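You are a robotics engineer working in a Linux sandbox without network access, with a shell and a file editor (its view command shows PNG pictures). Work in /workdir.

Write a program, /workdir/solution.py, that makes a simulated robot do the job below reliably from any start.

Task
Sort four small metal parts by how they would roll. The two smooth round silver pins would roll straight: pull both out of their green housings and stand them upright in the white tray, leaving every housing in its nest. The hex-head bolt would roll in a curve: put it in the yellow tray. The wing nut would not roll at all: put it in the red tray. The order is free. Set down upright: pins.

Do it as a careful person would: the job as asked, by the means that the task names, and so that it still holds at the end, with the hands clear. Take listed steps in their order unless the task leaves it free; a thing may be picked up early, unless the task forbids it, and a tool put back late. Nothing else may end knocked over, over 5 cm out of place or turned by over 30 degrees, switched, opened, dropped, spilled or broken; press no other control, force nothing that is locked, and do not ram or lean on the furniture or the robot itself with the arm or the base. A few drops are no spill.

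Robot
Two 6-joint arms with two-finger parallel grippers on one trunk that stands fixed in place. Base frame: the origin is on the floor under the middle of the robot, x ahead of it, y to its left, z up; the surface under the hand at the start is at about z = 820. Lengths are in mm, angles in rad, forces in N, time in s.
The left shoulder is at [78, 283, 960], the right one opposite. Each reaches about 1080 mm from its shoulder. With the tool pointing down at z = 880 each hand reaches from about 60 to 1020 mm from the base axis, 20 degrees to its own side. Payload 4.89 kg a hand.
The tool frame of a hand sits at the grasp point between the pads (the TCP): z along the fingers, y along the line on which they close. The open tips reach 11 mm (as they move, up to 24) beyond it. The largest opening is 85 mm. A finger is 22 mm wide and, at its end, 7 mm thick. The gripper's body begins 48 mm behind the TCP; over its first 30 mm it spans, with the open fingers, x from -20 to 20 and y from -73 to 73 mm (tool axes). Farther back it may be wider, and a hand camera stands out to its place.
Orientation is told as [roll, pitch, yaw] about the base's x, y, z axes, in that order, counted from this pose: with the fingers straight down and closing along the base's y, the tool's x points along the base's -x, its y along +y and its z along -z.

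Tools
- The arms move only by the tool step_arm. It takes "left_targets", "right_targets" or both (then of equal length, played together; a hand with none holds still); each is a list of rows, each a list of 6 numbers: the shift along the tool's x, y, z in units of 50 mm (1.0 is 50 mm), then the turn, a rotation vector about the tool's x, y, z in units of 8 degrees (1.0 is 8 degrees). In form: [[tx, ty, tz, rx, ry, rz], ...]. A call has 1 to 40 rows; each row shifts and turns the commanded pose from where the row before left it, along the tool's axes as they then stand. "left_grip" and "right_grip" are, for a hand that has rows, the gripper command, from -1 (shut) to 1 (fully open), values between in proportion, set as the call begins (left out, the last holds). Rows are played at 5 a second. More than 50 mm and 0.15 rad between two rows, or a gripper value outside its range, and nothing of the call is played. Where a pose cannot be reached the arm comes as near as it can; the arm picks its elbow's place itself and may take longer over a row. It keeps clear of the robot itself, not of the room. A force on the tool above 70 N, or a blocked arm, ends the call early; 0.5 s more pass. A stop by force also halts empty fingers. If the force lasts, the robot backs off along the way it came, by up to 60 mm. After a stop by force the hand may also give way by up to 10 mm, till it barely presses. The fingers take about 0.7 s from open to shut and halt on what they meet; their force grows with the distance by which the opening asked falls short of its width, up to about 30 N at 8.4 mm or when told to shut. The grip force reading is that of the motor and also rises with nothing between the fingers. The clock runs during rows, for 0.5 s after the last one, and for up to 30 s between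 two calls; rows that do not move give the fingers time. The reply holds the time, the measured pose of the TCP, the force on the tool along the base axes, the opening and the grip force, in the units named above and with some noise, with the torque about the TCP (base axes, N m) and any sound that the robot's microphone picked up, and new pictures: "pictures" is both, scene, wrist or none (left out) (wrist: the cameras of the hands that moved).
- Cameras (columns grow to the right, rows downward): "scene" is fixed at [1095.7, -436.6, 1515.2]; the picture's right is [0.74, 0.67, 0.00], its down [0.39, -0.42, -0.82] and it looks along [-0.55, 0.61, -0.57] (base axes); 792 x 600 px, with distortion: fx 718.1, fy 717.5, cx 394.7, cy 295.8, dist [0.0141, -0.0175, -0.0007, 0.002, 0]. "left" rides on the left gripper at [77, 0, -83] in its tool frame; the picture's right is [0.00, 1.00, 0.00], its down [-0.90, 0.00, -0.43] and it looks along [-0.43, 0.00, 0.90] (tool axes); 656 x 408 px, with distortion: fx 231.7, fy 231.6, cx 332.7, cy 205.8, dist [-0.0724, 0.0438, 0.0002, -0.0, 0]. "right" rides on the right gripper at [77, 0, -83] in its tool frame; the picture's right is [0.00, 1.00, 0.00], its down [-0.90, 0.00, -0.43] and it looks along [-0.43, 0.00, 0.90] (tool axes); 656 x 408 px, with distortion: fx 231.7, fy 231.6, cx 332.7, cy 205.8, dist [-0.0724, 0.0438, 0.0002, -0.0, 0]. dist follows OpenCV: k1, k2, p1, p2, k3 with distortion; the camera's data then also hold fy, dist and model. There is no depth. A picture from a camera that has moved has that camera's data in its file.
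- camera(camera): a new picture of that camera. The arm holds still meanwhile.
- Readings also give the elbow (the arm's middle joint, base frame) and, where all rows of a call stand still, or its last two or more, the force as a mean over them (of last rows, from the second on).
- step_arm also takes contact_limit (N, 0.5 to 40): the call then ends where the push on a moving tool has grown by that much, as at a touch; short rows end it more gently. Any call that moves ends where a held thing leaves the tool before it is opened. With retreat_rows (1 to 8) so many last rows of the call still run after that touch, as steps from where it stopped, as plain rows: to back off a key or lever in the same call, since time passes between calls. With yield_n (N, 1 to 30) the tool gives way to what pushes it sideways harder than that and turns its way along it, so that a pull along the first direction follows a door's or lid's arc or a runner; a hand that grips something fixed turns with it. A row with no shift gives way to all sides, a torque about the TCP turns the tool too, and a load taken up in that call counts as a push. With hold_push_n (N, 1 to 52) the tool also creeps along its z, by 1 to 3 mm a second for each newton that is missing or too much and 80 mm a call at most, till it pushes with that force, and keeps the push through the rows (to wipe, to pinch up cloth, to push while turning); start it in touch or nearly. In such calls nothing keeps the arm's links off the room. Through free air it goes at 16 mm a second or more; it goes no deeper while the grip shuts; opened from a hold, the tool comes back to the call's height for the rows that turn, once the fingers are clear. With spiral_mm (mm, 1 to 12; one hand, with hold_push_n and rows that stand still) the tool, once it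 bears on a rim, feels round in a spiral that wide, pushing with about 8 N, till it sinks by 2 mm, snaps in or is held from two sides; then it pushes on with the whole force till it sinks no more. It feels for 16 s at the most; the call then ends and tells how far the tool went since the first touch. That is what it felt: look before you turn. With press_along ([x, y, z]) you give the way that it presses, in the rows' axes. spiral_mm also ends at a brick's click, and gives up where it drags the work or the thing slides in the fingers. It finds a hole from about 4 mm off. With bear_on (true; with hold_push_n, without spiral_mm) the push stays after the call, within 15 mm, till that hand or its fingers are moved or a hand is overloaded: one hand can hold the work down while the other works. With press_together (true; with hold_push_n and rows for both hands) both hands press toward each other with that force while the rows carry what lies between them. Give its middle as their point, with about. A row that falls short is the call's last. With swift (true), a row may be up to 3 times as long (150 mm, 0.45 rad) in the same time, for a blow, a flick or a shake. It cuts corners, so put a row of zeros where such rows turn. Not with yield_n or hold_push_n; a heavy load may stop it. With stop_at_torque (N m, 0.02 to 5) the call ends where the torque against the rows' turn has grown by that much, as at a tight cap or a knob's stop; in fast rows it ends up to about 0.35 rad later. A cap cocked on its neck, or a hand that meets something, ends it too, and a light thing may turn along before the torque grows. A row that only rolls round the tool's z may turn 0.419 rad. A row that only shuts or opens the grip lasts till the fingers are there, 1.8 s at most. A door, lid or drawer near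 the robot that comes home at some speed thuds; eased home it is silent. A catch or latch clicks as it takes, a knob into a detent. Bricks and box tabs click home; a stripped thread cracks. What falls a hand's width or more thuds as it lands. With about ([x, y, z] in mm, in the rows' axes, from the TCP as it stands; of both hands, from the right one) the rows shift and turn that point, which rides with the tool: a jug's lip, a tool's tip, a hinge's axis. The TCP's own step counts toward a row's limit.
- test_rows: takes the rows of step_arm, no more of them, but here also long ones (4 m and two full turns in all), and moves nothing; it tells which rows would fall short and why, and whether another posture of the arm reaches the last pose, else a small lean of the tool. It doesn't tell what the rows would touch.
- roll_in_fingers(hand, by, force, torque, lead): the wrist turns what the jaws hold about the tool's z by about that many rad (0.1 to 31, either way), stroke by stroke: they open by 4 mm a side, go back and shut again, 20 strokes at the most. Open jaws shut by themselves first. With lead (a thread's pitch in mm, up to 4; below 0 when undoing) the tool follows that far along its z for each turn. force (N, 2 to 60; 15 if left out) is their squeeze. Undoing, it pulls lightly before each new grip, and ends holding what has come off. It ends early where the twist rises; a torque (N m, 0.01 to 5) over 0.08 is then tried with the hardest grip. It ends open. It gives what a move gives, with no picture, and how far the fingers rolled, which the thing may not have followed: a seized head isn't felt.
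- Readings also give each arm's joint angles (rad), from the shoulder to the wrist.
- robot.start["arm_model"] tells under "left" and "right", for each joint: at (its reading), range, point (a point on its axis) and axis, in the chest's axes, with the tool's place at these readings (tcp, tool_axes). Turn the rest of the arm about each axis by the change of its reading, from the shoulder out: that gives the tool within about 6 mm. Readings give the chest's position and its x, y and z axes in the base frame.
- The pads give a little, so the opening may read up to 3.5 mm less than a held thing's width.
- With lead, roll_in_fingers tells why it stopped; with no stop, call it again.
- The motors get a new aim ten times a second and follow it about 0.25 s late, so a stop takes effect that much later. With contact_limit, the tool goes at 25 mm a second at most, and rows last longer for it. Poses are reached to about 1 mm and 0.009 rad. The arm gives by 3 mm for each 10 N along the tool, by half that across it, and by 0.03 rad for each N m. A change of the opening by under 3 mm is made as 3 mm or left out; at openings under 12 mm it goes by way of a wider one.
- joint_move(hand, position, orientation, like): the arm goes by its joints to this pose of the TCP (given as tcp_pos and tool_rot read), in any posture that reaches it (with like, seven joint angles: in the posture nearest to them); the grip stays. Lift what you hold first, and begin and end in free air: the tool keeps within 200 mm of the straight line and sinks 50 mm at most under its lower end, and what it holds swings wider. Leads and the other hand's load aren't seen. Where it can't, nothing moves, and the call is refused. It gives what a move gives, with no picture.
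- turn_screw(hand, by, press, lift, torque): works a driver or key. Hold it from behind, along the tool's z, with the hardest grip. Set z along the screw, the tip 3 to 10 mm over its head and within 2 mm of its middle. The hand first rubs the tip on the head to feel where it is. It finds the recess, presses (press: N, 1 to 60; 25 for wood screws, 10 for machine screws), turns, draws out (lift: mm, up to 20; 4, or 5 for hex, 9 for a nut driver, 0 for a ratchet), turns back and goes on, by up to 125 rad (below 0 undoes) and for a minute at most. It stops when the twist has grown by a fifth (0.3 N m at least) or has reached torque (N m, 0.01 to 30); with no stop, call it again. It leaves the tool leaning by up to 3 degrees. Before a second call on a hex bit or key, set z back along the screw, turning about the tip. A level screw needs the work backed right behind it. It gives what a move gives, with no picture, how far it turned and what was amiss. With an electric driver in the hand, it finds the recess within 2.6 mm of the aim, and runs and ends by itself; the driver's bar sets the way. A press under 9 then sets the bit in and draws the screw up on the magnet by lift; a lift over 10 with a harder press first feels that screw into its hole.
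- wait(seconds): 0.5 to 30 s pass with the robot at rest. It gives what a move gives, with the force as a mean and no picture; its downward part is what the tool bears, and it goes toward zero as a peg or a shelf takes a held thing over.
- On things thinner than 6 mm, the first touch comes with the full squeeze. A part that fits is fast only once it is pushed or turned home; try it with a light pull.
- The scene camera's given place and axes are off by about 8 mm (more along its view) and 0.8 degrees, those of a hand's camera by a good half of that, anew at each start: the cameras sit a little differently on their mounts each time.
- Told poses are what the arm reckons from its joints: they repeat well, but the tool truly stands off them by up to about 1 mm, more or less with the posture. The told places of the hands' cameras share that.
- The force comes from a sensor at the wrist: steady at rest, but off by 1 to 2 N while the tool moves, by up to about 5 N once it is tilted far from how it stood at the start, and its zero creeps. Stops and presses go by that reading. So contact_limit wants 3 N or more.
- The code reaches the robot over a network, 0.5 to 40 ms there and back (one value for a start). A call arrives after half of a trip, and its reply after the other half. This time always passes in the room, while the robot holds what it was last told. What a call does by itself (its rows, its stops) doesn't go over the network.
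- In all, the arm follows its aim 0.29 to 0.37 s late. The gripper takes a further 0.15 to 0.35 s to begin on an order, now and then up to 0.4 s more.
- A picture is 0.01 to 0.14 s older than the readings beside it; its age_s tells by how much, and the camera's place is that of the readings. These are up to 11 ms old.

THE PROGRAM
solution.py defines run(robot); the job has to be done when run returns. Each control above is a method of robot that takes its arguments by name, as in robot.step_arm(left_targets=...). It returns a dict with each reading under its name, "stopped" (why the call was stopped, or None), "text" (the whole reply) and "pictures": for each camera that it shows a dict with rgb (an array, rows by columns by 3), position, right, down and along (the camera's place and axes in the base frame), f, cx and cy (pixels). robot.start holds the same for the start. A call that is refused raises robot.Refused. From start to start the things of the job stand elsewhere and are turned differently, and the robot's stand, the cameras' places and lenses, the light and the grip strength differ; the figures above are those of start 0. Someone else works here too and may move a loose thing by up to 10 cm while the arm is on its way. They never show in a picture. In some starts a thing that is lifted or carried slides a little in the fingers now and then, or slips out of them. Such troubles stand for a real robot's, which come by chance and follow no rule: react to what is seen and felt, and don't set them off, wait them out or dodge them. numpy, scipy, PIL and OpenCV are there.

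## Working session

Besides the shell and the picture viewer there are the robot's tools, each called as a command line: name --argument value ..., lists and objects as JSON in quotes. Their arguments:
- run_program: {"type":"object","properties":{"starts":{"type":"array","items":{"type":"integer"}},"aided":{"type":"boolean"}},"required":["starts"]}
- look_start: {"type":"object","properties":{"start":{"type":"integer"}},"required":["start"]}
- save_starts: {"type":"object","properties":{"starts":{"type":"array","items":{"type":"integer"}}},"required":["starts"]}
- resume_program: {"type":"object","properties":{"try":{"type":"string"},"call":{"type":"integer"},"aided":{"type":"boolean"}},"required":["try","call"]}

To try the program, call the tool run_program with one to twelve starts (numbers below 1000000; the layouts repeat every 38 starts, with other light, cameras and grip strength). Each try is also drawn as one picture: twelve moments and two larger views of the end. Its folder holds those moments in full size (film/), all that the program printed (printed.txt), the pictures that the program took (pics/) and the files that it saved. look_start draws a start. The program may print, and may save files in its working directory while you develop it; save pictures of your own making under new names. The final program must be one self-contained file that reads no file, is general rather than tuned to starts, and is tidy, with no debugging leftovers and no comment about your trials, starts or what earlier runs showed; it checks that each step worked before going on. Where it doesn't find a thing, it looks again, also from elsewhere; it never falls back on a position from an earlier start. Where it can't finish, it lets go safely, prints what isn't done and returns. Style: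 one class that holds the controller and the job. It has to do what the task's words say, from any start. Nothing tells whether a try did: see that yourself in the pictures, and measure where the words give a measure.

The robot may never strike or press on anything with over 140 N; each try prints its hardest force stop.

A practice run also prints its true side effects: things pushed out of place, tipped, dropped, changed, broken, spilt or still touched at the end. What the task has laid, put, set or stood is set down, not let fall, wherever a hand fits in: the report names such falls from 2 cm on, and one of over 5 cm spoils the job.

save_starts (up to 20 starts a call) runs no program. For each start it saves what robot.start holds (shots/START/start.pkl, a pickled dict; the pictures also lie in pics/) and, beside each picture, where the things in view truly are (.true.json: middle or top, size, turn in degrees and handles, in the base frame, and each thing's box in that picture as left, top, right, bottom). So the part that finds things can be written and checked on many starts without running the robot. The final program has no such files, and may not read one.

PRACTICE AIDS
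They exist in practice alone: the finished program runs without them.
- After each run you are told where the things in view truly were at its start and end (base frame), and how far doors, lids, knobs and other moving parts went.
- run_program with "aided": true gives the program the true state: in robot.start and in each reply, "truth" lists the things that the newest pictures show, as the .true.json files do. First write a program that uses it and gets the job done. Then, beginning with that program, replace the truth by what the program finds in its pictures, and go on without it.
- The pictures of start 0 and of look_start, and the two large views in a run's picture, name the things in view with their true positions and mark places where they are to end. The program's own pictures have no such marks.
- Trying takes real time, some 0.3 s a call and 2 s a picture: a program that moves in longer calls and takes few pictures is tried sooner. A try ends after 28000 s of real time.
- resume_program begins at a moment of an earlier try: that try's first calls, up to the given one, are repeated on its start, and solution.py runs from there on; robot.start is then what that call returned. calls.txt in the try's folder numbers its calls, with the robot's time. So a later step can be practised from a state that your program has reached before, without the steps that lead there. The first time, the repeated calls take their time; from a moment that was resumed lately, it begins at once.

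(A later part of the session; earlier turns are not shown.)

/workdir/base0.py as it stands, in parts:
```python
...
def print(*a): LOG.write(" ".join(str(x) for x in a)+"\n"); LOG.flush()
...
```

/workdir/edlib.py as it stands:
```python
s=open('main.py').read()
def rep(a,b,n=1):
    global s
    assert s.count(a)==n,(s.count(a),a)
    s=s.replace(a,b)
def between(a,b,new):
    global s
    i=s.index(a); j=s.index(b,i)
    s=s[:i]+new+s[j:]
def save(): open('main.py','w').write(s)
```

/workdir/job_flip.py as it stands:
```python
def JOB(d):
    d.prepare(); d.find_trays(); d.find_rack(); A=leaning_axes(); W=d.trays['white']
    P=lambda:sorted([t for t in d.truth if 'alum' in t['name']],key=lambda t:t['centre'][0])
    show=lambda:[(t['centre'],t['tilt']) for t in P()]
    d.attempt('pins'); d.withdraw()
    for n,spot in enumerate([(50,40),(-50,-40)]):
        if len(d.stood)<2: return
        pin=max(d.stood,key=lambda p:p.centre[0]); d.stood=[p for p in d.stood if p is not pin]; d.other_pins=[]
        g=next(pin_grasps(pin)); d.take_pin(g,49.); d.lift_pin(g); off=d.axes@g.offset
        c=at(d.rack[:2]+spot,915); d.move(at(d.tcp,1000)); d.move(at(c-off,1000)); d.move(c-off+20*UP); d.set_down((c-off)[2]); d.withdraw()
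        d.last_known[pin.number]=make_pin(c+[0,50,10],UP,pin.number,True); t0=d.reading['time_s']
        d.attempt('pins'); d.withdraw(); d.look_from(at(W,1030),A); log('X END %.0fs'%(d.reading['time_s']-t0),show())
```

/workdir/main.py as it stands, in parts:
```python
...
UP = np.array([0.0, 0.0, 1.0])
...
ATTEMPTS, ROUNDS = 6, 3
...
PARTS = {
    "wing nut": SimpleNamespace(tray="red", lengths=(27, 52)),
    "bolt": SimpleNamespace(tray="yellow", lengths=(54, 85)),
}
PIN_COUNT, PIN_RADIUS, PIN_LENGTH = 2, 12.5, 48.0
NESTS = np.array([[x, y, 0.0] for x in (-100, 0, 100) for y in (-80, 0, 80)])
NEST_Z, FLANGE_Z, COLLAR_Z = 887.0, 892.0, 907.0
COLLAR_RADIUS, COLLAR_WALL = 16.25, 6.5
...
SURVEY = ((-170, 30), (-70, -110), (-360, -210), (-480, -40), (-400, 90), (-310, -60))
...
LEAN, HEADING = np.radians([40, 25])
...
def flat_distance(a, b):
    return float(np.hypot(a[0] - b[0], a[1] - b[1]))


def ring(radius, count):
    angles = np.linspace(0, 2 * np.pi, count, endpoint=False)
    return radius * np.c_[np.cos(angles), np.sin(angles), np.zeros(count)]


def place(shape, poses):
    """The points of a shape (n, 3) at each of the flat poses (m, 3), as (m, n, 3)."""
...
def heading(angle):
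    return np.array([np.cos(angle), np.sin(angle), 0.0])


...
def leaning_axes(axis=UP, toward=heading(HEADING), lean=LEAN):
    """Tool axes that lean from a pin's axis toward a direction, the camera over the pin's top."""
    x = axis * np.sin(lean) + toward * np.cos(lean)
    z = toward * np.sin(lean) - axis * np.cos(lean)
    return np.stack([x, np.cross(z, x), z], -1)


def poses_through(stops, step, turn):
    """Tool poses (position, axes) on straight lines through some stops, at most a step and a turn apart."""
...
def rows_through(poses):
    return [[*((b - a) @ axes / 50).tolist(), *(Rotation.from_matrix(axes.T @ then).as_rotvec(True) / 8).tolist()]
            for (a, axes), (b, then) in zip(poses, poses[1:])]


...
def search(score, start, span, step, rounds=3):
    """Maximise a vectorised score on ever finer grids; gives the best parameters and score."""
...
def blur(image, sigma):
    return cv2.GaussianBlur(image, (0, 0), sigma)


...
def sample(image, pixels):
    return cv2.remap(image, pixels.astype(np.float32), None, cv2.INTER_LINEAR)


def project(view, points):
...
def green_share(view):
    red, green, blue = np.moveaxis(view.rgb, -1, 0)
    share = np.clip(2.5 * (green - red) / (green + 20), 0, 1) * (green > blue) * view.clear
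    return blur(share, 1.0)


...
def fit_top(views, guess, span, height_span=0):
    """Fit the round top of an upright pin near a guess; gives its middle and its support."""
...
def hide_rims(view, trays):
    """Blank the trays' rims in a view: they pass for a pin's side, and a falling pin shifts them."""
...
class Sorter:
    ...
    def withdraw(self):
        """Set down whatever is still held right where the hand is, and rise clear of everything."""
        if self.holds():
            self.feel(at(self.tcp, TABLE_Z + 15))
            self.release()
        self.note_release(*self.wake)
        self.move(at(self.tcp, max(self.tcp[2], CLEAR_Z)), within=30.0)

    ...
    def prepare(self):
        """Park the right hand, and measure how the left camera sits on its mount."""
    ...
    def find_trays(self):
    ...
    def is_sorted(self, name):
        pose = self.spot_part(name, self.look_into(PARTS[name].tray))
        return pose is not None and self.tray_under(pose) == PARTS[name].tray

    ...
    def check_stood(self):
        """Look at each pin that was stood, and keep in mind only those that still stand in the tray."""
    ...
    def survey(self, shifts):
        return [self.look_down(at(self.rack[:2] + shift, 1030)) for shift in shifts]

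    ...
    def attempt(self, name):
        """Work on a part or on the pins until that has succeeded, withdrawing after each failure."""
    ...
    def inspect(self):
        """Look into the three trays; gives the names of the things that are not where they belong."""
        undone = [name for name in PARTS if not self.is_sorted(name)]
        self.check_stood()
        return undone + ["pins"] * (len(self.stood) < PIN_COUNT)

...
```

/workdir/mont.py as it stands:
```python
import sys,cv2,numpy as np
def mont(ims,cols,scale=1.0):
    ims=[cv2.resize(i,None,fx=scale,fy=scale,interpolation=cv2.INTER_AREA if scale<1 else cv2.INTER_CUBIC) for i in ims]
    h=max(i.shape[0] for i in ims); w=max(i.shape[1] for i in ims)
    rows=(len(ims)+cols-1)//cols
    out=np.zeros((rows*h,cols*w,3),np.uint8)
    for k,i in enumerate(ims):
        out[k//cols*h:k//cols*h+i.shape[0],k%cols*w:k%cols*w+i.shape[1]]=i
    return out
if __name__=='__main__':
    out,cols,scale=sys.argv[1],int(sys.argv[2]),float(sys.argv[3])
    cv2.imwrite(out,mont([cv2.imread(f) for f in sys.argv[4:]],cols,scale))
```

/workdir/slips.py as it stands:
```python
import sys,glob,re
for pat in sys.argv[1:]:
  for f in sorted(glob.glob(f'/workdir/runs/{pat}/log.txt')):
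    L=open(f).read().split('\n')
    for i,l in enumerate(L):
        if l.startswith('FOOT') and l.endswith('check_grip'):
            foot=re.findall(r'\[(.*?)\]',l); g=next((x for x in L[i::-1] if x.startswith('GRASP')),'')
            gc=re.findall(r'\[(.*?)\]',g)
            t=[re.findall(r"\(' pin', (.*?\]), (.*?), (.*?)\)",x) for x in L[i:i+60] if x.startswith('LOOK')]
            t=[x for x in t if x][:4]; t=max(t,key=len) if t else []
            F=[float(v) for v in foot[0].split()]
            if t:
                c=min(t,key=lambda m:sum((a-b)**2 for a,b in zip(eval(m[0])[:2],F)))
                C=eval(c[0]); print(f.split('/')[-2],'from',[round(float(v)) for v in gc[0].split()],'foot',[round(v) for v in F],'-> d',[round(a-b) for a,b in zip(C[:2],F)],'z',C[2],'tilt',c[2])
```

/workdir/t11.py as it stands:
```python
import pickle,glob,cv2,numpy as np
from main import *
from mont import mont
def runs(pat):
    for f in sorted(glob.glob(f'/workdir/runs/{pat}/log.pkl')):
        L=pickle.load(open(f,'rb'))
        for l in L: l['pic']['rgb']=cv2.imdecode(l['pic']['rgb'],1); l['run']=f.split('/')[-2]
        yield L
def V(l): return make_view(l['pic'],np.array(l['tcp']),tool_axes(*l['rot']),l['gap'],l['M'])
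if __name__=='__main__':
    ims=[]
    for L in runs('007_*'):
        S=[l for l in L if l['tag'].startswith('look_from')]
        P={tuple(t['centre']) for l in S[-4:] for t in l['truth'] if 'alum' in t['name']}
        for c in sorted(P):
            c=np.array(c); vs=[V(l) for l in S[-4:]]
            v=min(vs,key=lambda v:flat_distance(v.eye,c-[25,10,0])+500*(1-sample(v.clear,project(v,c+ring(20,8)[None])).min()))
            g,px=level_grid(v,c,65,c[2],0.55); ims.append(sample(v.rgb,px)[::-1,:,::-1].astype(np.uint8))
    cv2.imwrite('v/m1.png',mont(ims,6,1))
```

run_program --starts '[2053,2070,2065]' --aided true

```text
start 2053: the program ran to its end; ended at 198 s after 139 calls; force stops 0; side effects: none; picture: runs/023_start2053/film.png
truly, at the start (base frame, mm): short aluminium pin middle [871.0, 29.0, 911.0], turned -90.0 degrees; pass tray top [590.0, -95.0, 822.0], turned -90.0 degrees; short aluminium pin middle [972.0, 29.0, 911.0], turned -90.0 degrees; bolt middle [314.0, 159.0, 829.0], turned -103.0 degrees; hold tray middle [590.0, 45.0, 837.0], turned -90.0 degrees; wing nut middle [338.0, -193.0, 830.0], turned -11.0 degrees; reject tray middle [590.0, -235.0, 837.0], turned -90.0 degrees; beacon switch middle [555.0, 272.0, 880.0], turned to 90.0 degrees (shut 0.0, open 90.0); recipe dial middle [555.0, 217.0, 880.0], turned to -45.0 degrees (shut -45.0, open 45.0); camera switch middle [555.0, 325.0, 880.0], turned to 90.0 degrees (shut 0.0, open 90.0); inspect button middle [555.0, 162.0, 880.0], slid to -0.0 (shut 0.0, open 4.0); bearing housing middle [772.0, 29.0, 897.0], turned -91.0 degrees; pass tray middle [590.0, -95.0, 837.0], turned -90.0 degrees; bearing housing middle [772.0, -236.0, 898.0], turned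 -91.0 degrees; pin block middle [585.0, -375.0, 832.0], turned 0.0 degrees; bearing housing middle [906.0, 274.0, 891.0], turned -85.0 degrees
truly, at the end (base frame, mm): short aluminium pin middle [548.0, -96.0, 848.0], turned -91.0 degrees; pass tray top [590.0, -95.0, 822.0], turned -90.0 degrees; short aluminium pin middle [920.0, -10.0, 914.0], turned -91.0 degrees; bolt middle [314.0, 159.0, 829.0], turned -103.0 degrees; hold tray middle [590.0, 45.0, 837.0], turned -90.0 degrees; wing nut middle [338.0, -193.0, 830.0], turned -11.0 degrees; reject tray middle [590.0, -235.0, 837.0], turned -90.0 degrees; pass tray middle [590.0, -95.0, 837.0], turned -90.0 degrees; bearing housing middle [772.0, -131.0, 897.0], turned -90.0 degrees; bearing housing middle [772.0, -52.0, 897.0], turned -90.0 degrees; bearing housing middle [772.0, 29.0, 897.0], turned -91.0 degrees; bearing housing middle [772.0, -236.0, 898.0], turned -91.0 degrees; inspect button middle [555.0, 162.0, 880.0], slid to -0.0 (shut 0.0, open 4.0); bearing housing middle [871.0, -132.0, 897.0], turned -90.0 degrees; bearing housing middle [871.0, -51.0, 897.0], turned -90.0 degrees; bearing housing middle [772.0, -318.0, 898.0], turned -90.0 degrees
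truly, parts that move: beacon switch turns from 0 (shut) to 90 (open) degrees: 90 at the start, 90 to 90 on the way, 90 at the end; recipe dial turns from -45 (shut) to 45 (open) degrees: -45 at the start, -45 to -45 on the way, -45 at the end; camera switch turns from 0 (shut) to 90 (open) degrees: 90 at the start, 90 to 90 on the way, 90 at the end; inspect button slides from 0 (shut) to 4 (open) mm: -0 at the start, -0 to -0 on the way, -0 at the end
the fingers cannot get at a pin

start 2070: the program ran to its end; ended at 555 s after 324 calls; force stops 0; side effects: none; picture: runs/023_start2070/film.png
truly, at the start (base frame, mm): short aluminium pin middle [921.0, 179.0, 911.0], turned -90.0 degrees; pass tray top [640.0, 55.0, 822.0], turned -90.0 degrees; short aluminium pin middle [1022.0, 179.0, 911.0], turned -90.0 degrees; bolt middle [495.0, 174.0, 829.0], turned 110.0 degrees; hold tray middle [640.0, 195.0, 837.0], turned -90.0 degrees; wing nut middle [444.0, -69.0, 830.0], turned 4.0 degrees; reject tray middle [640.0, -85.0, 837.0], turned -90.0 degrees; beacon switch middle [605.0, 422.0, 880.0], turned to 90.0 degrees (shut 0.0, open 90.0); camera switch middle [605.0, 475.0, 880.0], turned to 90.0 degrees (shut 0.0, open 90.0); recipe dial middle [605.0, 367.0, 880.0], turned to -45.0 degrees (shut -45.0, open 45.0); inspect button middle [605.0, 312.0, 880.0], slid to -0.0 (shut 0.0, open 4.0); laptop power plug middle [590.0, -347.0, 865.0], turned 90.0 degrees; pin block middle [635.0, -225.0, 832.0], turned 0.0 degrees; camera data plug middle [590.0, -433.0, 877.0], turned 90.0 degrees; bearing housing middle [822.0, -248.0, 898.0], turned -90.0 degrees; bearing housing middle [822.0, -168.0, 898.0], turned -90.0 degrees
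truly, at the end (base frame, mm): short aluminium pin middle [595.0, 54.0, 848.0], turned -90.0 degrees; pass tray top [640.0, 55.0, 822.0], turned -90.0 degrees; short aluminium pin middle [675.0, 53.0, 848.0], turned -92.0 degrees; bolt middle [495.0, 174.0, 829.0], turned 110.0 degrees; hold tray middle [640.0, 195.0, 837.0], turned -90.0 degrees; wing nut middle [444.0, -69.0, 830.0], turned 4.0 degrees; reject tray middle [640.0, -85.0, 837.0], turned -90.0 degrees; pass tray middle [640.0, 55.0, 837.0], turned -90.0 degrees; bearing housing middle [822.0, 19.0, 897.0], turned -90.0 degrees; bearing housing middle [822.0, 98.0, 897.0], turned -90.0 degrees; bearing housing middle [822.0, 179.0, 897.0], turned -91.0 degrees; bearing housing middle [822.0, -86.0, 898.0], turned -91.0 degrees; inspect button middle [605.0, 312.0, 880.0], slid to -0.0 (shut 0.0, open 4.0); bearing housing middle [921.0, 18.0, 897.0], turned -90.0 degrees; bearing housing middle [921.0, 99.0, 897.0], turned -90.0 degrees; bearing housing middle [822.0, -168.0, 898.0], turned -90.0 degrees
truly, parts that move: beacon switch turns from 0 (shut) to 90 (open) degrees: 90 at the start, 90 to 90 on the way, 90 at the end; camera switch turns from 0 (shut) to 90 (open) degrees: 90 at the start, 90 to 90 on the way, 90 at the end; recipe dial turns from -45 (shut) to 45 (open) degrees: -45 at the start, -45 to -45 on the way, -45 at the end; inspect button slides from 0 (shut) to 4 (open) mm: -0 at the start, -0 to -0 on the way, -0 at the end

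start 2065: the program ran to its end; ended at 543 s after 325 calls; force stops 0; side effects: none; picture: runs/023_start2065/film.png
truly, at the start (base frame, mm): short aluminium pin middle [871.0, 229.0, 911.0], turned -90.0 degrees; pass tray top [590.0, 105.0, 822.0], turned -90.0 degrees; short aluminium pin middle [972.0, 229.0, 911.0], turned -90.0 degrees; bolt middle [353.0, 208.0, 829.0], turned -33.0 degrees; hold tray middle [590.0, 245.0, 837.0], turned -90.0 degrees; wing nut middle [398.0, 46.0, 830.0], turned -112.0 degrees; reject tray middle [590.0, -35.0, 837.0], turned -90.0 degrees; inspect button middle [555.0, 362.0, 880.0], slid to -0.0 (shut 0.0, open 4.0); recipe dial middle [555.0, 417.0, 880.0], turned to -45.0 degrees (shut -45.0, open 45.0); beacon switch middle [555.0, 472.0, 880.0], turned to 90.0 degrees (shut 0.0, open 90.0); camera switch middle [555.0, 525.0, 880.0], turned to 90.0 degrees (shut 0.0, open 90.0); bearing housing middle [772.0, 229.0, 897.0], turned -91.0 degrees; pin block middle [585.0, -175.0, 832.0], turned 0.0 degrees; laptop power plug middle [540.0, -297.0, 865.0], turned 90.0 degrees; pass tray middle [590.0, 105.0, 837.0], turned -90.0 degrees; bearing housing middle [772.0, 149.0, 897.0], turned -90.0 degrees
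truly, at the end (base frame, mm): short aluminium pin middle [548.0, 106.0, 848.0], turned -92.0 degrees; pass tray top [590.0, 105.0, 822.0], turned -90.0 degrees; short aluminium pin middle [628.0, 106.0, 848.0], turned -92.0 degrees; bolt middle [353.0, 208.0, 829.0], turned -33.0 degrees; hold tray middle [590.0, 245.0, 837.0], turned -90.0 degrees; wing nut middle [398.0, 46.0, 830.0], turned -112.0 degrees; reject tray middle [590.0, -35.0, 837.0], turned -90.0 degrees; pass tray middle [590.0, 105.0, 837.0], turned -90.0 degrees; bearing housing middle [772.0, 69.0, 897.0], turned -90.0 degrees; bearing housing middle [772.0, 149.0, 897.0], turned -90.0 degrees; bearing housing middle [772.0, 229.0, 897.0], turned -91.0 degrees; bearing housing middle [772.0, -36.0, 898.0], turned -91.0 degrees; inspect button middle [555.0, 362.0, 880.0], slid to -0.0 (shut 0.0, open 4.0); bearing housing middle [871.0, 69.0, 897.0], turned -90.0 degrees; bearing housing middle [871.0, 149.0, 897.0], turned -90.0 degrees; bearing housing middle [772.0, -118.0, 898.0], turned -90.0 degrees
truly, parts that move: inspect button slides from 0 (shut) to 4 (open) mm: -0 at the start, -0 to -0 on the way, -0 at the end; recipe dial turns from -45 (shut) to 45 (open) degrees: -45 at the start, -45 to -45 on the way, -45 at the end; beacon switch turns from 0 (shut) to 90 (open) degrees: 90 at the start, 90 to 90 on the way, 90 at the end; camera switch turns from 0 (shut) to 90 (open) degrees: 90 at the start, 90 to 90 on the way, 90 at the end
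```

```bash
cd /workdir && cp main.py solution.py; grep -h "^GRASP\|^X " runs/023_*/log.txt | tr -s ' ' | cut -c1-150; grep -h "^LOOK" runs/023_start2070/log.txt | grep -o "' pin', \[6[0-9.]*, [0-9.-]*, 8[0-9.]*\], [0-9.-]*, [0-9]*" | uniq | head -20
```

```text
GRASP [871. 27.6 911. ] [ 0. 0. 100.] stands True n 1 rot [ 0. 40. -155.] off [-10.4 0. 23. ] open 49.0 cost 0.0
GRASP [970. 27.6 911. ] [ 0. 0. 100.] stands True n 0 rot [ 0. 40. -155.] off [-10.4 0. 23. ] open 49.0 cost 0.0
GRASP [628. -97.7 848. ] [ 0. 0. 100.] stands True n 0 rot [ 0. 40. -155.] off [-10.4 0. 23. ] open 49.0 cost 0.0
X END 75s [([548.0, -96.0, 848.0], 0), ([920.0, -10.0, 914.0], 0)]
GRASP [871. 228.2 911. ] [ 0. 0. 100.] stands True n 1 rot [ 0. 40. -155.] off [-10.4 0. 23. ] open 49.0 cost 0.0
GRASP [970.8 228.5 911. ] [ 0. 0. 100.] stands True n 0 rot [ 0. 40. -155.] off [-10.4 0. 23. ] open 49.0 cost 0.0
GRASP [629.5 107.8 848. ] [ 0. 0. 100.] stands True n 0 rot [ 0. 40. -155.] off [-10.4 0. 23. ] open 49.0 cost 0.0
GRASP [922.4 188.5 915. ] [ -0. -0. -100.] stands False n 0 rot [ 0. 65. -155.] off [-10.1 0. 23.3] open 49.0 cost 0.87
GRASP [630.1 103.7 835.2] [ 1. -100. 4.] stands True n 0 rot [ 0. -23. 91.] off [-12.7 -0. 24.4] open 49.0 cost 0.0
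X END 210s [([548.0, 106.0, 848.0], 0), ([629.0, 109.0, 848.0], 180)]
GRASP [630. 110.8 848. ] [ 0. 0. 100.] stands True n 0 rot [ 0. 40. -155.] off [-10.4 0. 23. ] open 49.0 cost 0.0
GRASP [821.6 108.5 915. ] [ -0. -0. -100.] stands False n 0 rot [ 0. 65. -155.] off [-10.1 0. 23.3] open 49.0 cost 0.87
GRASP [630.6 104.7 835.7] [ -1. -100. 7.] stands True n 0 rot [ -0. -21. 89.] off [-12.7 -0. 24.4] open 49.0 cost 0.0
X END 188s [([548.0, 106.0, 848.0], 0), ([628.0, 106.0, 848.0], 0)]
GRASP [921.7 179.5 911. ] [ 0. 0. 100.] stands True n 1 rot [ 0. 40. -155.] off [-10.4 0. 23. ] open 49.0 cost 0.0
GRASP [1022.5 179.8 911. ] [ 0. 0. 100.] stands True n 0 rot [ 0. 40. -155.] off [-10.4 -0. 23. ] open 49.0 cost 0.0
GRASP [675.5 55.5 848. ] [ 0. 0. 100.] stands True n 0 rot [ 0. 40. -155.] off [-10.4 0. 23. ] open 49.0 cost 0.0
GRASP [972.9 140. 915. ] [ -0. -0. -100.] stands False n 0 rot [ 0. 65. -155.] off [-10.1 0. 23.3] open 49.0 cost 0.87
GRASP [676.4 52. 837.5] [ -2. -100. 6.] stands True n 0 rot [ -0. -22. 89.] off [-12.7 0. 24.4] open 49.0 cost 0.0
X END 211s [([595.0, 54.0, 848.0], 0), ([674.0, 54.0, 848.0], 180)]
GRASP [674.7 55.6 848. ] [ 0. 0. 100.] stands True n 0 rot [ 0. 40. -155.] off [-10.4 0. 23. ] open 49.0 cost 0.0
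GRASP [872.1 59.5 915. ] [ -0. -0. -100.] stands False n 0 rot [ 0. 65. -155.] off [-10.1 0. 23.3] open 49.0 cost 0.87
GRASP [677.1 54. 837. ] [ -1. -100. 5.] stands True n 0 rot [ 0. -22. 89.] off [-12.7 -0. 24.4] open 49.0 cost 0.0
X END 195s [([595.0, 54.0, 848.0], 0), ([675.0, 53.0, 848.0], 0)]
' pin', [674.0, 54.0, 848.0], -90.0, 0
' pin', [674.0, 55.0, 848.0], -90.0, 0
' pin', [674.0, 55.0, 876.0], -90.0, 0
' pin', [676.0, 51.0, 836.0], 0.0, 90
' pin', [676.0, 54.0, 892.0], -2.0, 90
' pin', [674.0, 54.0, 848.0], 142.0, 180
' pin', [673.0, 55.0, 848.0], 143.0, 180
' pin', [673.0, 56.0, 876.0], 143.0, 180
' pin', [676.0, 53.0, 836.0], 180.0, 90
' pin', [676.0, 53.0, 892.0], 180.0, 90
' pin', [675.0, 53.0, 848.0], -92.0, 0
```

```bash
cd /workdir && tail -5 runs/023_start2053/log.txt | cut -c1-170; tail -14 runs/023_start2053/calls.txt | tr '\n' ';'; grep "fit_pin" runs/023_start2053/log.txt | cut -c1-150
```

```text
t196 move [590.5 -97.  980. ] [  -0.   40. -155.] err [ 0.5  1.2 -1.1] F [0.7, 0.6, -0.3] gap 84.8 0.1 
t197 move [591.  -95.8 980. ] [   0.   40. -155.] err [-0.1 -0.1 -0.1] F [0.3, 0.9, 0.3] gap 84.8 0.1 
t198 move [ 590.   -97.1 1030. ] [   0.   40. -155.] err [0.2 0.4 0.1] F [-0.3, 0.9, 0.1] gap 84.8 0.2 
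LOOK 39 run/JOB/look_from [(' pin', [548.0, -96.0, 848.0], -91.0, 0), (' pin', [920.0, -10.0, 914.0], -91.0, 0), ('bolt', [314.0, 159.0, 829.0], -103.0, 0), (' nut', [338
X END 75s [([548.0, -96.0, 848.0], 0), ([920.0, -10.0, 914.0], 0)]
126 196.1 s test_rows;127 196.1 s test_rows;128 196.1 s test_rows;129 196.1 s test_rows;130 196.1 s test_rows;131 196.1 s test_rows;132 196.1 s test_rows;133 196.2 s test_rows;134 196.2 s test_rows;135 196.2 s test_rows;136 196.2 s test_rows;137 197.0 s step_arm;138 198.1 s step_arm;139 198.1 s camera;    fit_pin (array([920.1,  38.9, 915. ]), '->', array([918.8,  49.2, 902. ]), array([98., 19.,  7.]), 0.57)
    fit_pin (array([932.1,  -5.1, 920. ]), '->', array([920.3, -11.6, 915. ]), array([  0.,   0., 100.]), 1.71)
```

```bash
cd /workdir && cat > job_dbg.py <<'E'
def run(robot):
    d=Sorter(robot); import re
    def T(*stops):
        t=robot.test_rows(left_targets=rows_through(poses_through([(d.tcp,d.axes),*stops],100,0.35)))['text']
        return 'ok' if 'fall short' not in t else re.sub(r'\(1 is at the shoulder\)|left hand would fall short: ','',t)[:110]
    for y in (-95,-45):
      for x,z in ((590,980),(548,870),(628,870)):
        for lean in (55,65):
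            print(x,y,z,lean,[T((np.array([x,y,z],float),leaning_axes(UP,heading(np.radians(h)),np.radians(lean)))) for h in (25,50)])
    A=leaning_axes(UP,heading(HEADING),np.radians(65))
    print(T((d.tcp,A),(np.array([905,-18,985.]),A),(np.array([905,-18,930.]),A)))
    print(T((np.array([905,-18,985.]),A),(np.array([905,-18,930.]),A)))
E
cat main.py job_dbg.py > solution.py
```

```text
(no output)
```

resume_program --try "023_start2053" --call 137

```text
start 2053: the program ran to its end; ended at 197 s after 26 calls; force stops 0; side effects: none; picture: runs/024_start2053/film.png
truly, at the start (base frame, mm): short aluminium pin middle [871.0, 29.0, 911.0], turned -90.0 degrees; pass tray top [590.0, -95.0, 822.0], turned -90.0 degrees; short aluminium pin middle [972.0, 29.0, 911.0], turned -90.0 degrees; bolt middle [314.0, 159.0, 829.0], turned -103.0 degrees; hold tray middle [590.0, 45.0, 837.0], turned -90.0 degrees; wing nut middle [338.0, -193.0, 830.0], turned -11.0 degrees; reject tray middle [590.0, -235.0, 837.0], turned -90.0 degrees; beacon switch middle [555.0, 272.0, 880.0], turned to 90.0 degrees (shut 0.0, open 90.0); recipe dial middle [555.0, 217.0, 880.0], turned to -45.0 degrees (shut -45.0, open 45.0); camera switch middle [555.0, 325.0, 880.0], turned to 90.0 degrees (shut 0.0, open 90.0); inspect button middle [555.0, 162.0, 880.0], slid to -0.0 (shut 0.0, open 4.0); bearing housing middle [772.0, 29.0, 897.0], turned -91.0 degrees; pass tray middle [590.0, -95.0, 837.0], turned -90.0 degrees; bearing housing middle [772.0, -236.0, 898.0], turned -91.0 degrees; pin block middle [585.0, -375.0, 832.0], turned 0.0 degrees; bearing housing middle [906.0, 274.0, 891.0], turned -85.0 degrees
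truly, at the end (base frame, mm): short aluminium pin middle [548.0, -96.0, 848.0], turned -91.0 degrees; pass tray top [590.0, -95.0, 822.0], turned -90.0 degrees; short aluminium pin middle [920.0, -10.0, 914.0], turned -91.0 degrees; bolt middle [314.0, 159.0, 829.0], turned -103.0 degrees; hold tray middle [590.0, 45.0, 837.0], turned -90.0 degrees; wing nut middle [338.0, -193.0, 830.0], turned -11.0 degrees; reject tray middle [590.0, -235.0, 837.0], turned -90.0 degrees; pass tray middle [590.0, -95.0, 837.0], turned -90.0 degrees; bearing housing middle [772.0, -131.0, 897.0], turned -90.0 degrees; bearing housing middle [772.0, -52.0, 897.0], turned -90.0 degrees; bearing housing middle [772.0, 29.0, 897.0], turned -91.0 degrees; bearing housing middle [772.0, -236.0, 898.0], turned -91.0 degrees; inspect button middle [555.0, 162.0, 880.0], slid to -0.0 (shut 0.0, open 4.0); bearing housing middle [871.0, -132.0, 897.0], turned -90.0 degrees; bearing housing middle [871.0, -51.0, 897.0], turned -90.0 degrees; bearing housing middle [772.0, -318.0, 898.0], turned -90.0 degrees
truly, parts that move: beacon switch turns from 0 (shut) to 90 (open) degrees: 90 at the start, 90 to 90 on the way, 90 at the end; recipe dial turns from -45 (shut) to 45 (open) degrees: -45 at the start, -45 to -45 on the way, -45 at the end; camera switch turns from 0 (shut) to 90 (open) degrees: 90 at the start, 90 to 90 on the way, 90 at the end; inspect button slides from 0 (shut) to 4 (open) mm: -0 at the start, -0 to -0 on the way, -0 at the end
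590 -95 980 55 ['ok', 'ok']
590 -95 980 65 ["row 2 (row 2: the arm would meet the robot's body; short by 0.0 mm and 0.105 rad; no clear posture reaches the", 'ok']
548 -95 870 55 ['ok', 'ok']
548 -95 870 65 ["row 2 (row 2: the arm would meet the robot's body; short by 31.0 mm and 0.105 rad; no clear posture reaches th", 'ok']
628 -95 870 55 ['ok', 'ok']
628 -95 870 65 ["row 2 (row 2: the arm would meet the robot's body; short by 18.0 mm and 0.07 rad; no clear posture reaches the", 'ok']
590 -45 980 55 ['ok', 'ok']
590 -45 980 65 ["row 2 (row 2: the arm would meet the robot's body; short by 8.0 mm and 0.07 rad; no clear posture reaches the ", 'ok']
548 -45 870 55 ['ok', 'ok']
548 -45 870 65 ["row 2 (row 2: the arm would meet the robot's body; short by 24.0 mm and 0.087 rad; no clear posture reaches th", 'ok']
628 -45 870 55 ['ok', 'ok']
628 -45 870 65 ["row 2 (row 2: the arm would meet the robot's body; short by 9.0 mm and 0.035 rad; no clear posture reaches the", 'ok']
row 2, 3, 4 (row 2: the arm would meet the robot's body; short by 0.0 mm and 0.105 rad; another posture of the
ok
```

```bash
cd /workdir && python3 - <<'E'
import edlib as e
e.rep("if stands else [65])","if stands else [55])")
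e.save()
E
cat main.py tail.py job_flip.py > solution.py
```

```text
(no output)
```

run_program --starts '[2053,2034]' --aided true

```text
start 2053: the program ran to its end; ended at 755 s after 442 calls; force stops 0; side effects: none; picture: runs/025_start2053/film.png
truly, at the start (base frame, mm): short aluminium pin middle [871.0, 29.0, 911.0], turned -90.0 degrees; pass tray top [590.0, -95.0, 822.0], turned -90.0 degrees; short aluminium pin middle [972.0, 29.0, 911.0], turned -90.0 degrees; bolt middle [314.0, 159.0, 829.0], turned -103.0 degrees; hold tray middle [590.0, 45.0, 837.0], turned -90.0 degrees; wing nut middle [338.0, -193.0, 830.0], turned -11.0 degrees; reject tray middle [590.0, -235.0, 837.0], turned -90.0 degrees; beacon switch middle [555.0, 272.0, 880.0], turned to 90.0 degrees (shut 0.0, open 90.0); recipe dial middle [555.0, 217.0, 880.0], turned to -45.0 degrees (shut -45.0, open 45.0); camera switch middle [555.0, 325.0, 880.0], turned to 90.0 degrees (shut 0.0, open 90.0); inspect button middle [555.0, 162.0, 880.0], slid to -0.0 (shut 0.0, open 4.0); bearing housing middle [772.0, 29.0, 897.0], turned -91.0 degrees; pass tray middle [590.0, -95.0, 837.0], turned -90.0 degrees; bearing housing middle [772.0, -236.0, 898.0], turned -91.0 degrees; pin block middle [585.0, -375.0, 832.0], turned 0.0 degrees; bearing housing middle [906.0, 274.0, 891.0], turned -85.0 degrees
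truly, at the end (base frame, mm): short aluminium pin middle [548.0, -97.0, 848.0], turned -90.0 degrees; pass tray top [590.0, -95.0, 822.0], turned -90.0 degrees; short aluminium pin middle [628.0, -96.0, 848.0], turned 140.0 degrees; bolt middle [314.0, 159.0, 829.0], turned -103.0 degrees; hold tray middle [590.0, 45.0, 837.0], turned -90.0 degrees; wing nut middle [338.0, -193.0, 830.0], turned -11.0 degrees; reject tray middle [590.0, -235.0, 837.0], turned -90.0 degrees; pass tray middle [590.0, -95.0, 837.0], turned -90.0 degrees; bearing housing middle [772.0, -131.0, 897.0], turned -90.0 degrees; bearing housing middle [772.0, -52.0, 897.0], turned -90.0 degrees; bearing housing middle [772.0, 29.0, 897.0], turned -91.0 degrees; bearing housing middle [772.0, -236.0, 898.0], turned -91.0 degrees; inspect button middle [555.0, 162.0, 880.0], slid to -0.0 (shut 0.0, open 4.0); bearing housing middle [871.0, -132.0, 897.0], turned -90.0 degrees; bearing housing middle [871.0, -51.0, 897.0], turned -90.0 degrees; bearing housing middle [772.0, -318.0, 898.0], turned -90.0 degrees
truly, parts that move: beacon switch turns from 0 (shut) to 90 (open) degrees: 90 at the start, 90 to 90 on the way, 90 at the end; recipe dial turns from -45 (shut) to 45 (open) degrees: -45 at the start, -45 to -45 on the way, -45 at the end; camera switch turns from 0 (shut) to 90 (open) degrees: 90 at the start, 90 to 90 on the way, 90 at the end; inspect button slides from 0 (shut) to 4 (open) mm: -0 at the start, -0 to -0 on the way, -0 at the end
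pins: the fingers are empty
pins: the fingers are empty

start 2034: the program ran to its end; ended at 450 s after 280 calls; force stops 0; side effects: short pin tipped; picture: runs/025_start2034/film.png
truly, at the start (base frame, mm): short aluminium pin middle [871.0, 79.0, 911.0], turned -90.0 degrees; pass tray top [590.0, -45.0, 822.0], turned -90.0 degrees; short aluminium pin middle [972.0, 79.0, 911.0], turned -90.0 degrees; bolt middle [308.0, 65.0, 829.0], turned -28.0 degrees; hold tray middle [590.0, 95.0, 837.0], turned -90.0 degrees; wing nut middle [391.0, -112.0, 830.0], turned -38.0 degrees; reject tray middle [590.0, -185.0, 837.0], turned -90.0 degrees; bearing housing middle [772.0, -268.0, 898.0], turned -90.0 degrees; bearing housing middle [772.0, -186.0, 898.0], turned -91.0 degrees; pin block middle [585.0, -325.0, 832.0], turned 0.0 degrees; inspect button middle [555.0, 212.0, 880.0], slid to -0.0 (shut 0.0, open 4.0); bearing housing middle [772.0, -348.0, 898.0], turned -90.0 degrees; laptop power plug middle [540.0, -447.0, 865.0], turned 90.0 degrees; recipe dial middle [555.0, 267.0, 880.0], turned to -45.0 degrees (shut -45.0, open 45.0); bearing housing middle [772.0, -81.0, 897.0], turned -90.0 degrees; beacon switch middle [555.0, 322.0, 880.0], turned to 90.0 degrees (shut 0.0, open 90.0)
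truly, at the end (base frame, mm): short aluminium pin middle [547.0, -46.0, 848.0], turned -90.0 degrees; pass tray top [590.0, -45.0, 822.0], turned -90.0 degrees; short aluminium pin middle [629.0, -46.0, 848.0], turned 153.0 degrees; bolt middle [308.0, 65.0, 829.0], turned -28.0 degrees; hold tray middle [590.0, 95.0, 837.0], turned -90.0 degrees; wing nut middle [391.0, -112.0, 830.0], turned -38.0 degrees; reject tray middle [590.0, -185.0, 837.0], turned -90.0 degrees; pass tray middle [590.0, -45.0, 837.0], turned -90.0 degrees; bearing housing middle [772.0, -81.0, 897.0], turned -90.0 degrees; bearing housing middle [772.0, -2.0, 897.0], turned -90.0 degrees; bearing housing middle [772.0, 79.0, 897.0], turned -91.0 degrees; bearing housing middle [772.0, -186.0, 898.0], turned -91.0 degrees; inspect button middle [555.0, 212.0, 880.0], slid to -0.0 (shut 0.0, open 4.0); bearing housing middle [871.0, -82.0, 897.0], turned -90.0 degrees; bearing housing middle [871.0, -1.0, 897.0], turned -90.0 degrees; bearing housing middle [772.0, -268.0, 898.0], turned -90.0 degrees
truly, parts that move: inspect button slides from 0 (shut) to 4 (open) mm: -0 at the start, -0 to -0 on the way, -0 at the end; recipe dial turns from -45 (shut) to 45 (open) degrees: -45 at the start, -45 to -45 on the way, -45 at the end; beacon switch turns from 0 (shut) to 90 (open) degrees: 90 at the start, 90 to 90 on the way, 90 at the end; camera switch turns from 0 (shut) to 90 (open) degrees: 90 at the start, 90 to 90 on the way, 90 at the end
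```

```bash
cd /workdir && cp main.py solution.py; for r in 2053 2034; do echo == $r; grep -h "^GRASP\|^X \|^FOOT.*check_grip" runs/025_start$r/log.txt | tr -s ' ' | sed 's/off \[.*\] //' | cut -c1-130 | tail -n +4; done; python3 slips.py '025_*'
```

```text
== 2053
GRASP [919.3 -12. 915. ] [ -0. -0. -100.] stands False n 0 rot [ 0. 55. -155.] open 49.0 cost 0.52
GRASP [627.7 -99. 836.7] [ -1. -100. 5.] stands True n 0 rot [ -0. -22. 89.] open 49.0 cost 0.0
X END 190s [([549.0, -97.0, 848.0], 0), ([627.0, -79.0, 848.0], 180)]
GRASP [627. -79.7 848. ] [ 0. 0. 100.] stands True n 0 rot [ 0. 40. -155.] open 49.0 cost 0.0
GRASP [818.8 -93.7 915. ] [ -0. -0. -100.] stands False n 0 rot [ 0. 55. -155.] open 49.0 cost 0.52
GRASP [ 629.6 -118.7 835.7] [ 5. -100. -7.] stands False n 0 rot [-0. -4. 93.] open 49.0 cost 1.0
FOOT 0 [ 630. -118.8 893.4] tcp [ 629.3 -101.9 911.4] check_grip
GRASP [584.2 -87.1 835.7] [ 91. -42. 7.] stands False n 0 rot [ 0. -4. -25.] open 49.0 cost 1.18
GRASP [628.4 -96.6 837.7] [-87. -49. 2.] stands True n 0 rot [ -0. -24. 29.] open 49.0 cost 0.0
FOOT 0 [628.5 -97.2 838. ] tcp [ 609.8 -107.8 882.9] check_grip
GRASP [633.8 -93.7 836. ] [-88. -47. 2.] stands True n 0 rot [ 0. -24. 28.] open 49.0 cost 0.0
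X END 427s [([548.0, -97.0, 848.0], 0), ([628.0, -96.0, 848.0], 0)]
== 2034
GRASP [919.9 100.1 915. ] [ 0. 0. 100.] stands True n 0 rot [ 0. 40. -155.] open 49.0 cost 0.0
X END 114s [([547.0, -46.0, 848.0], 0), ([627.0, -46.0, 848.0], 0)]
GRASP [629. -45.7 848. ] [ 0. 0. 100.] stands True n 0 rot [ 0. 40. -155.] open 49.0 cost 0.0
GRASP [826.1 -40.9 915. ] [ -0. -0. -100.] stands False n 0 rot [ 0. 55. -155.] open 49.0 cost 0.52
GRASP [626.4 -45.3 837.5] [ 1. -100. 1.] stands True n 0 rot [ 0. -24. 91.] open 49.0 cost 0.0
X END 190s [([547.0, -46.0, 848.0], 0), ([629.0, -46.0, 848.0], 180)]
025_start2053 from [630, -119, 836] foot [630, -119, 893] -> d [-47, 32] z 836.0 tilt 90
025_start2053 from [628, -97, 838] foot [628, -97, 838] -> d [6, 3] z 837.0 tilt 90
```

```bash
cd /workdir && awk '/^GRASP/{n++} n==3' runs/025_start2034/log.txt | grep -v "fit_t\|find_\|via" | tr -s ' ' | sed "s/('bolt.*//" | cut -c1-170 | sed -n 9,26p
```

```text
t119 move [621.8 -49.5 900.2] [ -0. 40. -155.] err [-0.1 0.3 -0.3] F [-1.9, 4.1, 0.1] gap 24.8 42.4 
LOOK 24 lift_pin/lift_pin/top_in_hand [(' pin', [547.0, -46.0, 848.0], -90.0, 0), (' pin', [627.0, -46.0, 876.0], -90.0, 0), 
SLIDE 0.0 0.0
t120 move [ 621.7 -49.2 1000. ] [ -0. 40. -155.] err [-0.1 0. -0.1] F [-2.3, 4.1, 0.3] gap 24.8 43.0 
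t122 move [ 919.9 36.6 1000. ] [ -0. 40. -155.] err [ 0.2 -0.7 -0.4] F [-2.4, 3.9, 0.0] gap 24.8 42.5 
t124 move [919.9 36.6 959.2] [ -0. 40. -155.] err [ 0.4 -0.8 0.4] F [-2.7, 4.5, 0.4] gap 24.8 42.7 
t126 feel [920.3 35.8 927.2] [ -0. 40. -155.] err [-0.3 0. 11. ] F [-2.7, 3.3, 2.8] gap 24.8 43.0 stopped in row 1 (left hand): the force on the tool changed by as much a
FOOT 0 [926.3 38.8 914. ] tcp [920. 35.8 938.2] release
t128 move [920. 35.8 980. ] [ -0. 40. -155.] err [ 0.3 0.1 -0.1] F [-3.0, 4.5, 1.6] gap 44.4 0.1 
t130 move [ 706.1 29.6 1030. ] [ 0. 40. -155.] err [-0.4 1. 0.8] F [-1.9, 3.8, 1.0] gap 84.8 0.0 
LOOK 25 survey/look_down/look_from [(' pin', [547.0, -46.0, 848.0], -90.0, 0), (' pin', [925.0, 39.0, 914.0], -90.0, 0), 
t132 move [ 806.1 -110.4 1030. ] [ 0. 40. -155.] err [-0.3 -0.2 -0.5] F [-2.0, 4.4, 1.6] gap 84.8 0.0 
LOOK 26 survey/look_down/look_from [(' pin', [547.0, -46.0, 848.0], -90.0, 0), (' pin', [925.0, 39.0, 914.0], -90.0, 0), 
t140 move [ 560. 30. 1120.] [0. 0. 0.] err [-0.7 -0.5 -0.6] F [-0.5, 0.0, 0.8] gap 84.8 0.1 
t152 move [538.3 -50.9 950. ] [ 0. 40. -155.] err [ 0. -0. 0.5] F [-2.3, 3.7, 1.2] gap 84.8 0.1 
t153 move [538.3 -50.9 980. ] [ 0. 40. -155.] err [0.7 0.3 0.3] F [-2.2, 3.4, 0.7] gap 84.8 0.1 
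t155 move [ 706.1 29.6 1030. ] [ 0. 40. -155.] err [-0.1 -0.1 -0.1] F [-3.4, 4.0, 1.9] gap 84.8 0.1 
LOOK 29 survey/look_down/look_from [(' pin', [547.0, -46.0, 848.0], -90.0, 0), (' pin', [925.0, 39.0, 914.0], -90.0, 0), 
```

```bash
cd /workdir && awk '/^GRASP/{n++} n==3||n==4' runs/025_start2034/log.txt | grep "fit_pin\|^GRASP\|^X\|^FOOT\|^LOOK.*\(loose\|take\|hand\)" | tr -s ' ' | sed "s/('bolt.*//" | cut -c1-190 | tail -n +6; grep -c "^GRASP" runs/025_start2034/log.txt;  grep "^GRASP" runs/025_start2034/log.txt | cut -c1-70; cat runs/025_start2034/printed.txt
```

```text
LOOK 35 find_loose_pin/look_down/look_from [(' pin', [547.0, -46.0, 848.0], -90.0, 0), (' pin', [925.0, 39.0, 914.0], -90.0, 0), 
LOOK 36 find_loose_pin/look_down/look_from [(' pin', [547.0, -46.0, 848.0], -90.0, 0), (' pin', [919.0, 100.0, 914.0], -89.0, 0), 
 fit_pin (array([926.1, 89.6, 915. ]), '->', array([920.1, 81.8, 902. ]), array([100., 4., 7.]), 0.57)
LOOK 37 find_loose_pin/look_down/look_from [(' pin', [547.0, -46.0, 848.0], -90.0, 0), (' pin', [919.0, 100.0, 914.0], -89.0, 0), 
LOOK 38 find_loose_pin/look_down/look_from [(' pin', [547.0, -46.0, 848.0], -90.0, 0), (' pin', [919.0, 100.0, 914.0], -89.0, 0), 
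 fit_pin (array([942.1, 45.6, 920. ]), '->', array([966.6, 43.1, 900. ]), array([-98., 20., 0.]), 0.51)
LOOK 39 find_loose_pin/look_down/look_from [(' pin', [547.0, -46.0, 848.0], -90.0, 0), (' pin', [919.0, 100.0, 914.0], -89.0, 0), 
LOOK 40 find_loose_pin/look_down/look_from [(' pin', [547.0, -46.0, 848.0], -90.0, 0), (' pin', [919.0, 100.0, 914.0], -89.0, 0), 
 fit_pin (array([908.1, 87.6, 905. ]), '->', array([919.9, 100.1, 915. ]), array([ 0., 0., 100.]), 1.33)
GRASP [919.9 100.1 915. ] [ 0. 0. 100.] stands True n 0 rot [ 0. 40. -155.] off [-10.4 0. 23. ] open 49.0 cost 0.0
LOOK 41 stand_pins/take_pin/take_pin [(' pin', [547.0, -46.0, 848.0], -90.0, 0), (' pin', [919.0, 100.0, 914.0], -89.0, 0), 
LOOK 42 lift_pin/lift_pin/top_in_hand [(' pin', [547.0, -46.0, 848.0], -90.0, 0), (' pin', [918.0, 100.0, 914.0], -89.0, 0), 
LOOK 43 lift_pin/lift_pin/top_in_hand [(' pin', [547.0, -46.0, 848.0], -90.0, 0), (' pin', [919.0, 100.0, 942.0], -89.0, 0), 
FOOT 0 [628.6 -46.1 848.6] tcp [622.5 -48.9 872.9] release
X END 114s [([547.0, -46.0, 848.0], 0), ([627.0, -46.0, 848.0], 0)]
7
GRASP [873.6  78.6 911. ] [  0.   0. 100.] stands True n 1 rot [   0. 
GRASP [975.6  79.1 911. ] [  0.   0. 100.] stands True n 0 rot [   0. 
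GRASP [629.  -46.2 848. ] [  0.   0. 100.] stands True n 0 rot [   0. 
GRASP [919.9 100.1 915. ] [  0.   0. 100.] stands True n 0 rot [   0. 
GRASP [629.  -45.7 848. ] [  0.   0. 100.] stands True n 0 rot [   0. 
GRASP [826.1 -40.9 915. ] [  -0.   -0. -100.] stands False n 0 rot [  
GRASP [626.4 -45.3 837.5] [   1. -100.    1.] stands True n 0 rot [  0
```

```bash
cd /workdir && python3 - <<'E'
import edlib as e
e.between('def find_rack(view):','def fit_top(','''def housing_support(view, green, racks):
    """For each flat pose of the rack and each nest, how well a green collar stands out there."""
    on, off = (sample(green, project(view, place((NESTS[:, None] + outline).reshape(-1, 3), racks)))
               for outline in (ring(COLLAR_RADIUS, 12) + (COLLAR_Z - 2) * UP, ring(42, 12) + FLANGE_Z * UP))
    return (on - off).reshape(-1, len(NESTS), 12).mean(2)


def find_rack(view):
    """The flat pose of the middle of the nine green housings, or None."""
    green = green_share(view)

    def score(racks):
        return housing_support(view, green, racks).mean(1)

    pose, _ = search(score, [view.eye[0] + 150, view.eye[1], 0], [200, 250, 0], [10, 10, 1], 1)
    pose, value = search(score, pose, [8, 8, 0.04], [2, 2, 0.01])
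    return pose if value > 0.72 else None


''')
e.save()
E
cat > t33.py <<'E'
from t11 import *
res=[]
for pat in ('013_*','018_*','021_*','023_*','025_*'):
  for L in runs(pat):
    S=[l for l in L if abs(l['tcp'][2]-1030)<2.5 and l['rack'] is not None and 'look_down' in l['tag']]
    A=[l for l in S if flat_distance(l['tcp'],l['rack'][:2]+SURVEY[0])<4]; B=[l for l in S if flat_distance(l['tcp'],l['rack'][:2]+SURVEY[1])<4]
    m=[]
    for a,b in list(zip(A,B))[:6]:
        vs=[hide_rims(V(l),l['trays'].values()) for l in (a,b)]
        s=[housing_support(v,green_share(v),a['rack'])[0] for v in vs]; off=[housing_support(v,green_share(v),a['rack']+[20,0,0])[0] for v in vs]
        m.append((s[0].min(),np.max(s,0).min(),np.max(off,0).max()))
    print(L[0]['run'],np.min(m,0)[:2].round(2),np.max(m,0)[2].round(2),end=' | ')
E
python3 t33.py
```

```text
013_start41 [0.48 0.76] 0.38 | 013_start42 [0.56 0.76] 0.38 | 013_start46 [0.41 0.76] 0.34 | 013_start56 [0.25 0.75] 0.21 | 018_start40 [0.42 0.47] 0.41 | 018_start44 [0.26 0.67] 0.2 | 018_start56 [0.23 0.75] 0.23 | 021_start2001 [0.13 0.68] 0.31 | 021_start2004 [0.37 0.72] 0.37 | 021_start2012 [0.38 0.64] 0.28 | 021_start2021 [0.44 0.69] 0.32 | 021_start2027 [0.22 0.58] 0.26 | 021_start2034 [0.56 0.72] 0.35 | 023_start2053 [0.41 0.72] 0.38 | 023_start2065 [0.29 0.73] 0.27 | 023_start2070 [0.45 0.73] 0.39 | 025_start2034 [0.56 0.73] 0.32 | 025_start2053 [0.41 0.74] 0.41 | 
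```

```bash
cd /workdir && python3 - <<'E'
import edlib as e
e.rep('''    def find_pins(self):
''','''    def housings_seated(self):
        views = self.survey(SURVEY[:2])
        return np.max([housing_support(view, green_share(view), self.rack) for view in views], 0).min() > 0.45

    def find_pins(self):
''')
e.between('    def inspect(self):','def run(robot):','''    def inspect(self):
        """Look into the trays and over the rack; gives the names of the things that are not where they belong."""
        undone = [name for name in PARTS if not self.is_sorted(name)]
        self.check_stood()
        if len(self.stood) < PIN_COUNT:
            undone.append("pins")
        if self.rack is not None and not self.housings_seated():
            undone.append("housings")
        return undone

    def run(self):
        undone = STEPS
        for _ in range(ROUNDS):
            try:
                if self.mount is None:
                    self.prepare()
                self.find_trays()
                for name in STEPS:
                    if name in undone:
                        self.attempt(name)
                undone = self.inspect()
            except (RuntimeError, LookupError, ValueError, self.robot.Refused) as trouble:
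                print(trouble)
            try:
                self.withdraw()
            except (RuntimeError, self.robot.Refused) as trouble:
                print(f"the hand is not clear: {trouble}")
            if not undone:
                return print("done")
        print("not done:", ", ".join(undone))


''')
e.rep('''    "bolt": SimpleNamespace(tray="yellow", lengths=(54, 85)),
}
''','''    "bolt": SimpleNamespace(tray="yellow", lengths=(54, 85)),
}
STEPS = (*PARTS, "pins")
''')
e.rep("for product in (dx * dx, dy * dy, dx * dy))","for term in (dx * dx, dy * dy, dx * dy))")
e.rep("blur(product.mean(2), 0.6)","blur(term.mean(2), 0.6)")
e.save()
E
awk 'length>120' main.py; python3 -m pyflakes main.py 2>&1 | head; python3 - <<'E'
import ast,re
s=open('/workdir/main.py').read(); t=ast.parse(s)
names=[n.name for n in ast.walk(t) if isinstance(n,ast.FunctionDef)]+[x.id for n in t.body if isinstance(n,ast.Assign) for x in ast.walk(n.targets[0]) if isinstance(x,ast.Name)]
print([n for n in names if len(re.findall(r'\b'+n+r'\b',s))<2])
E
cp main.py solution.py
```

```text
python3.13: No module named pyflakes
['__init__']
```

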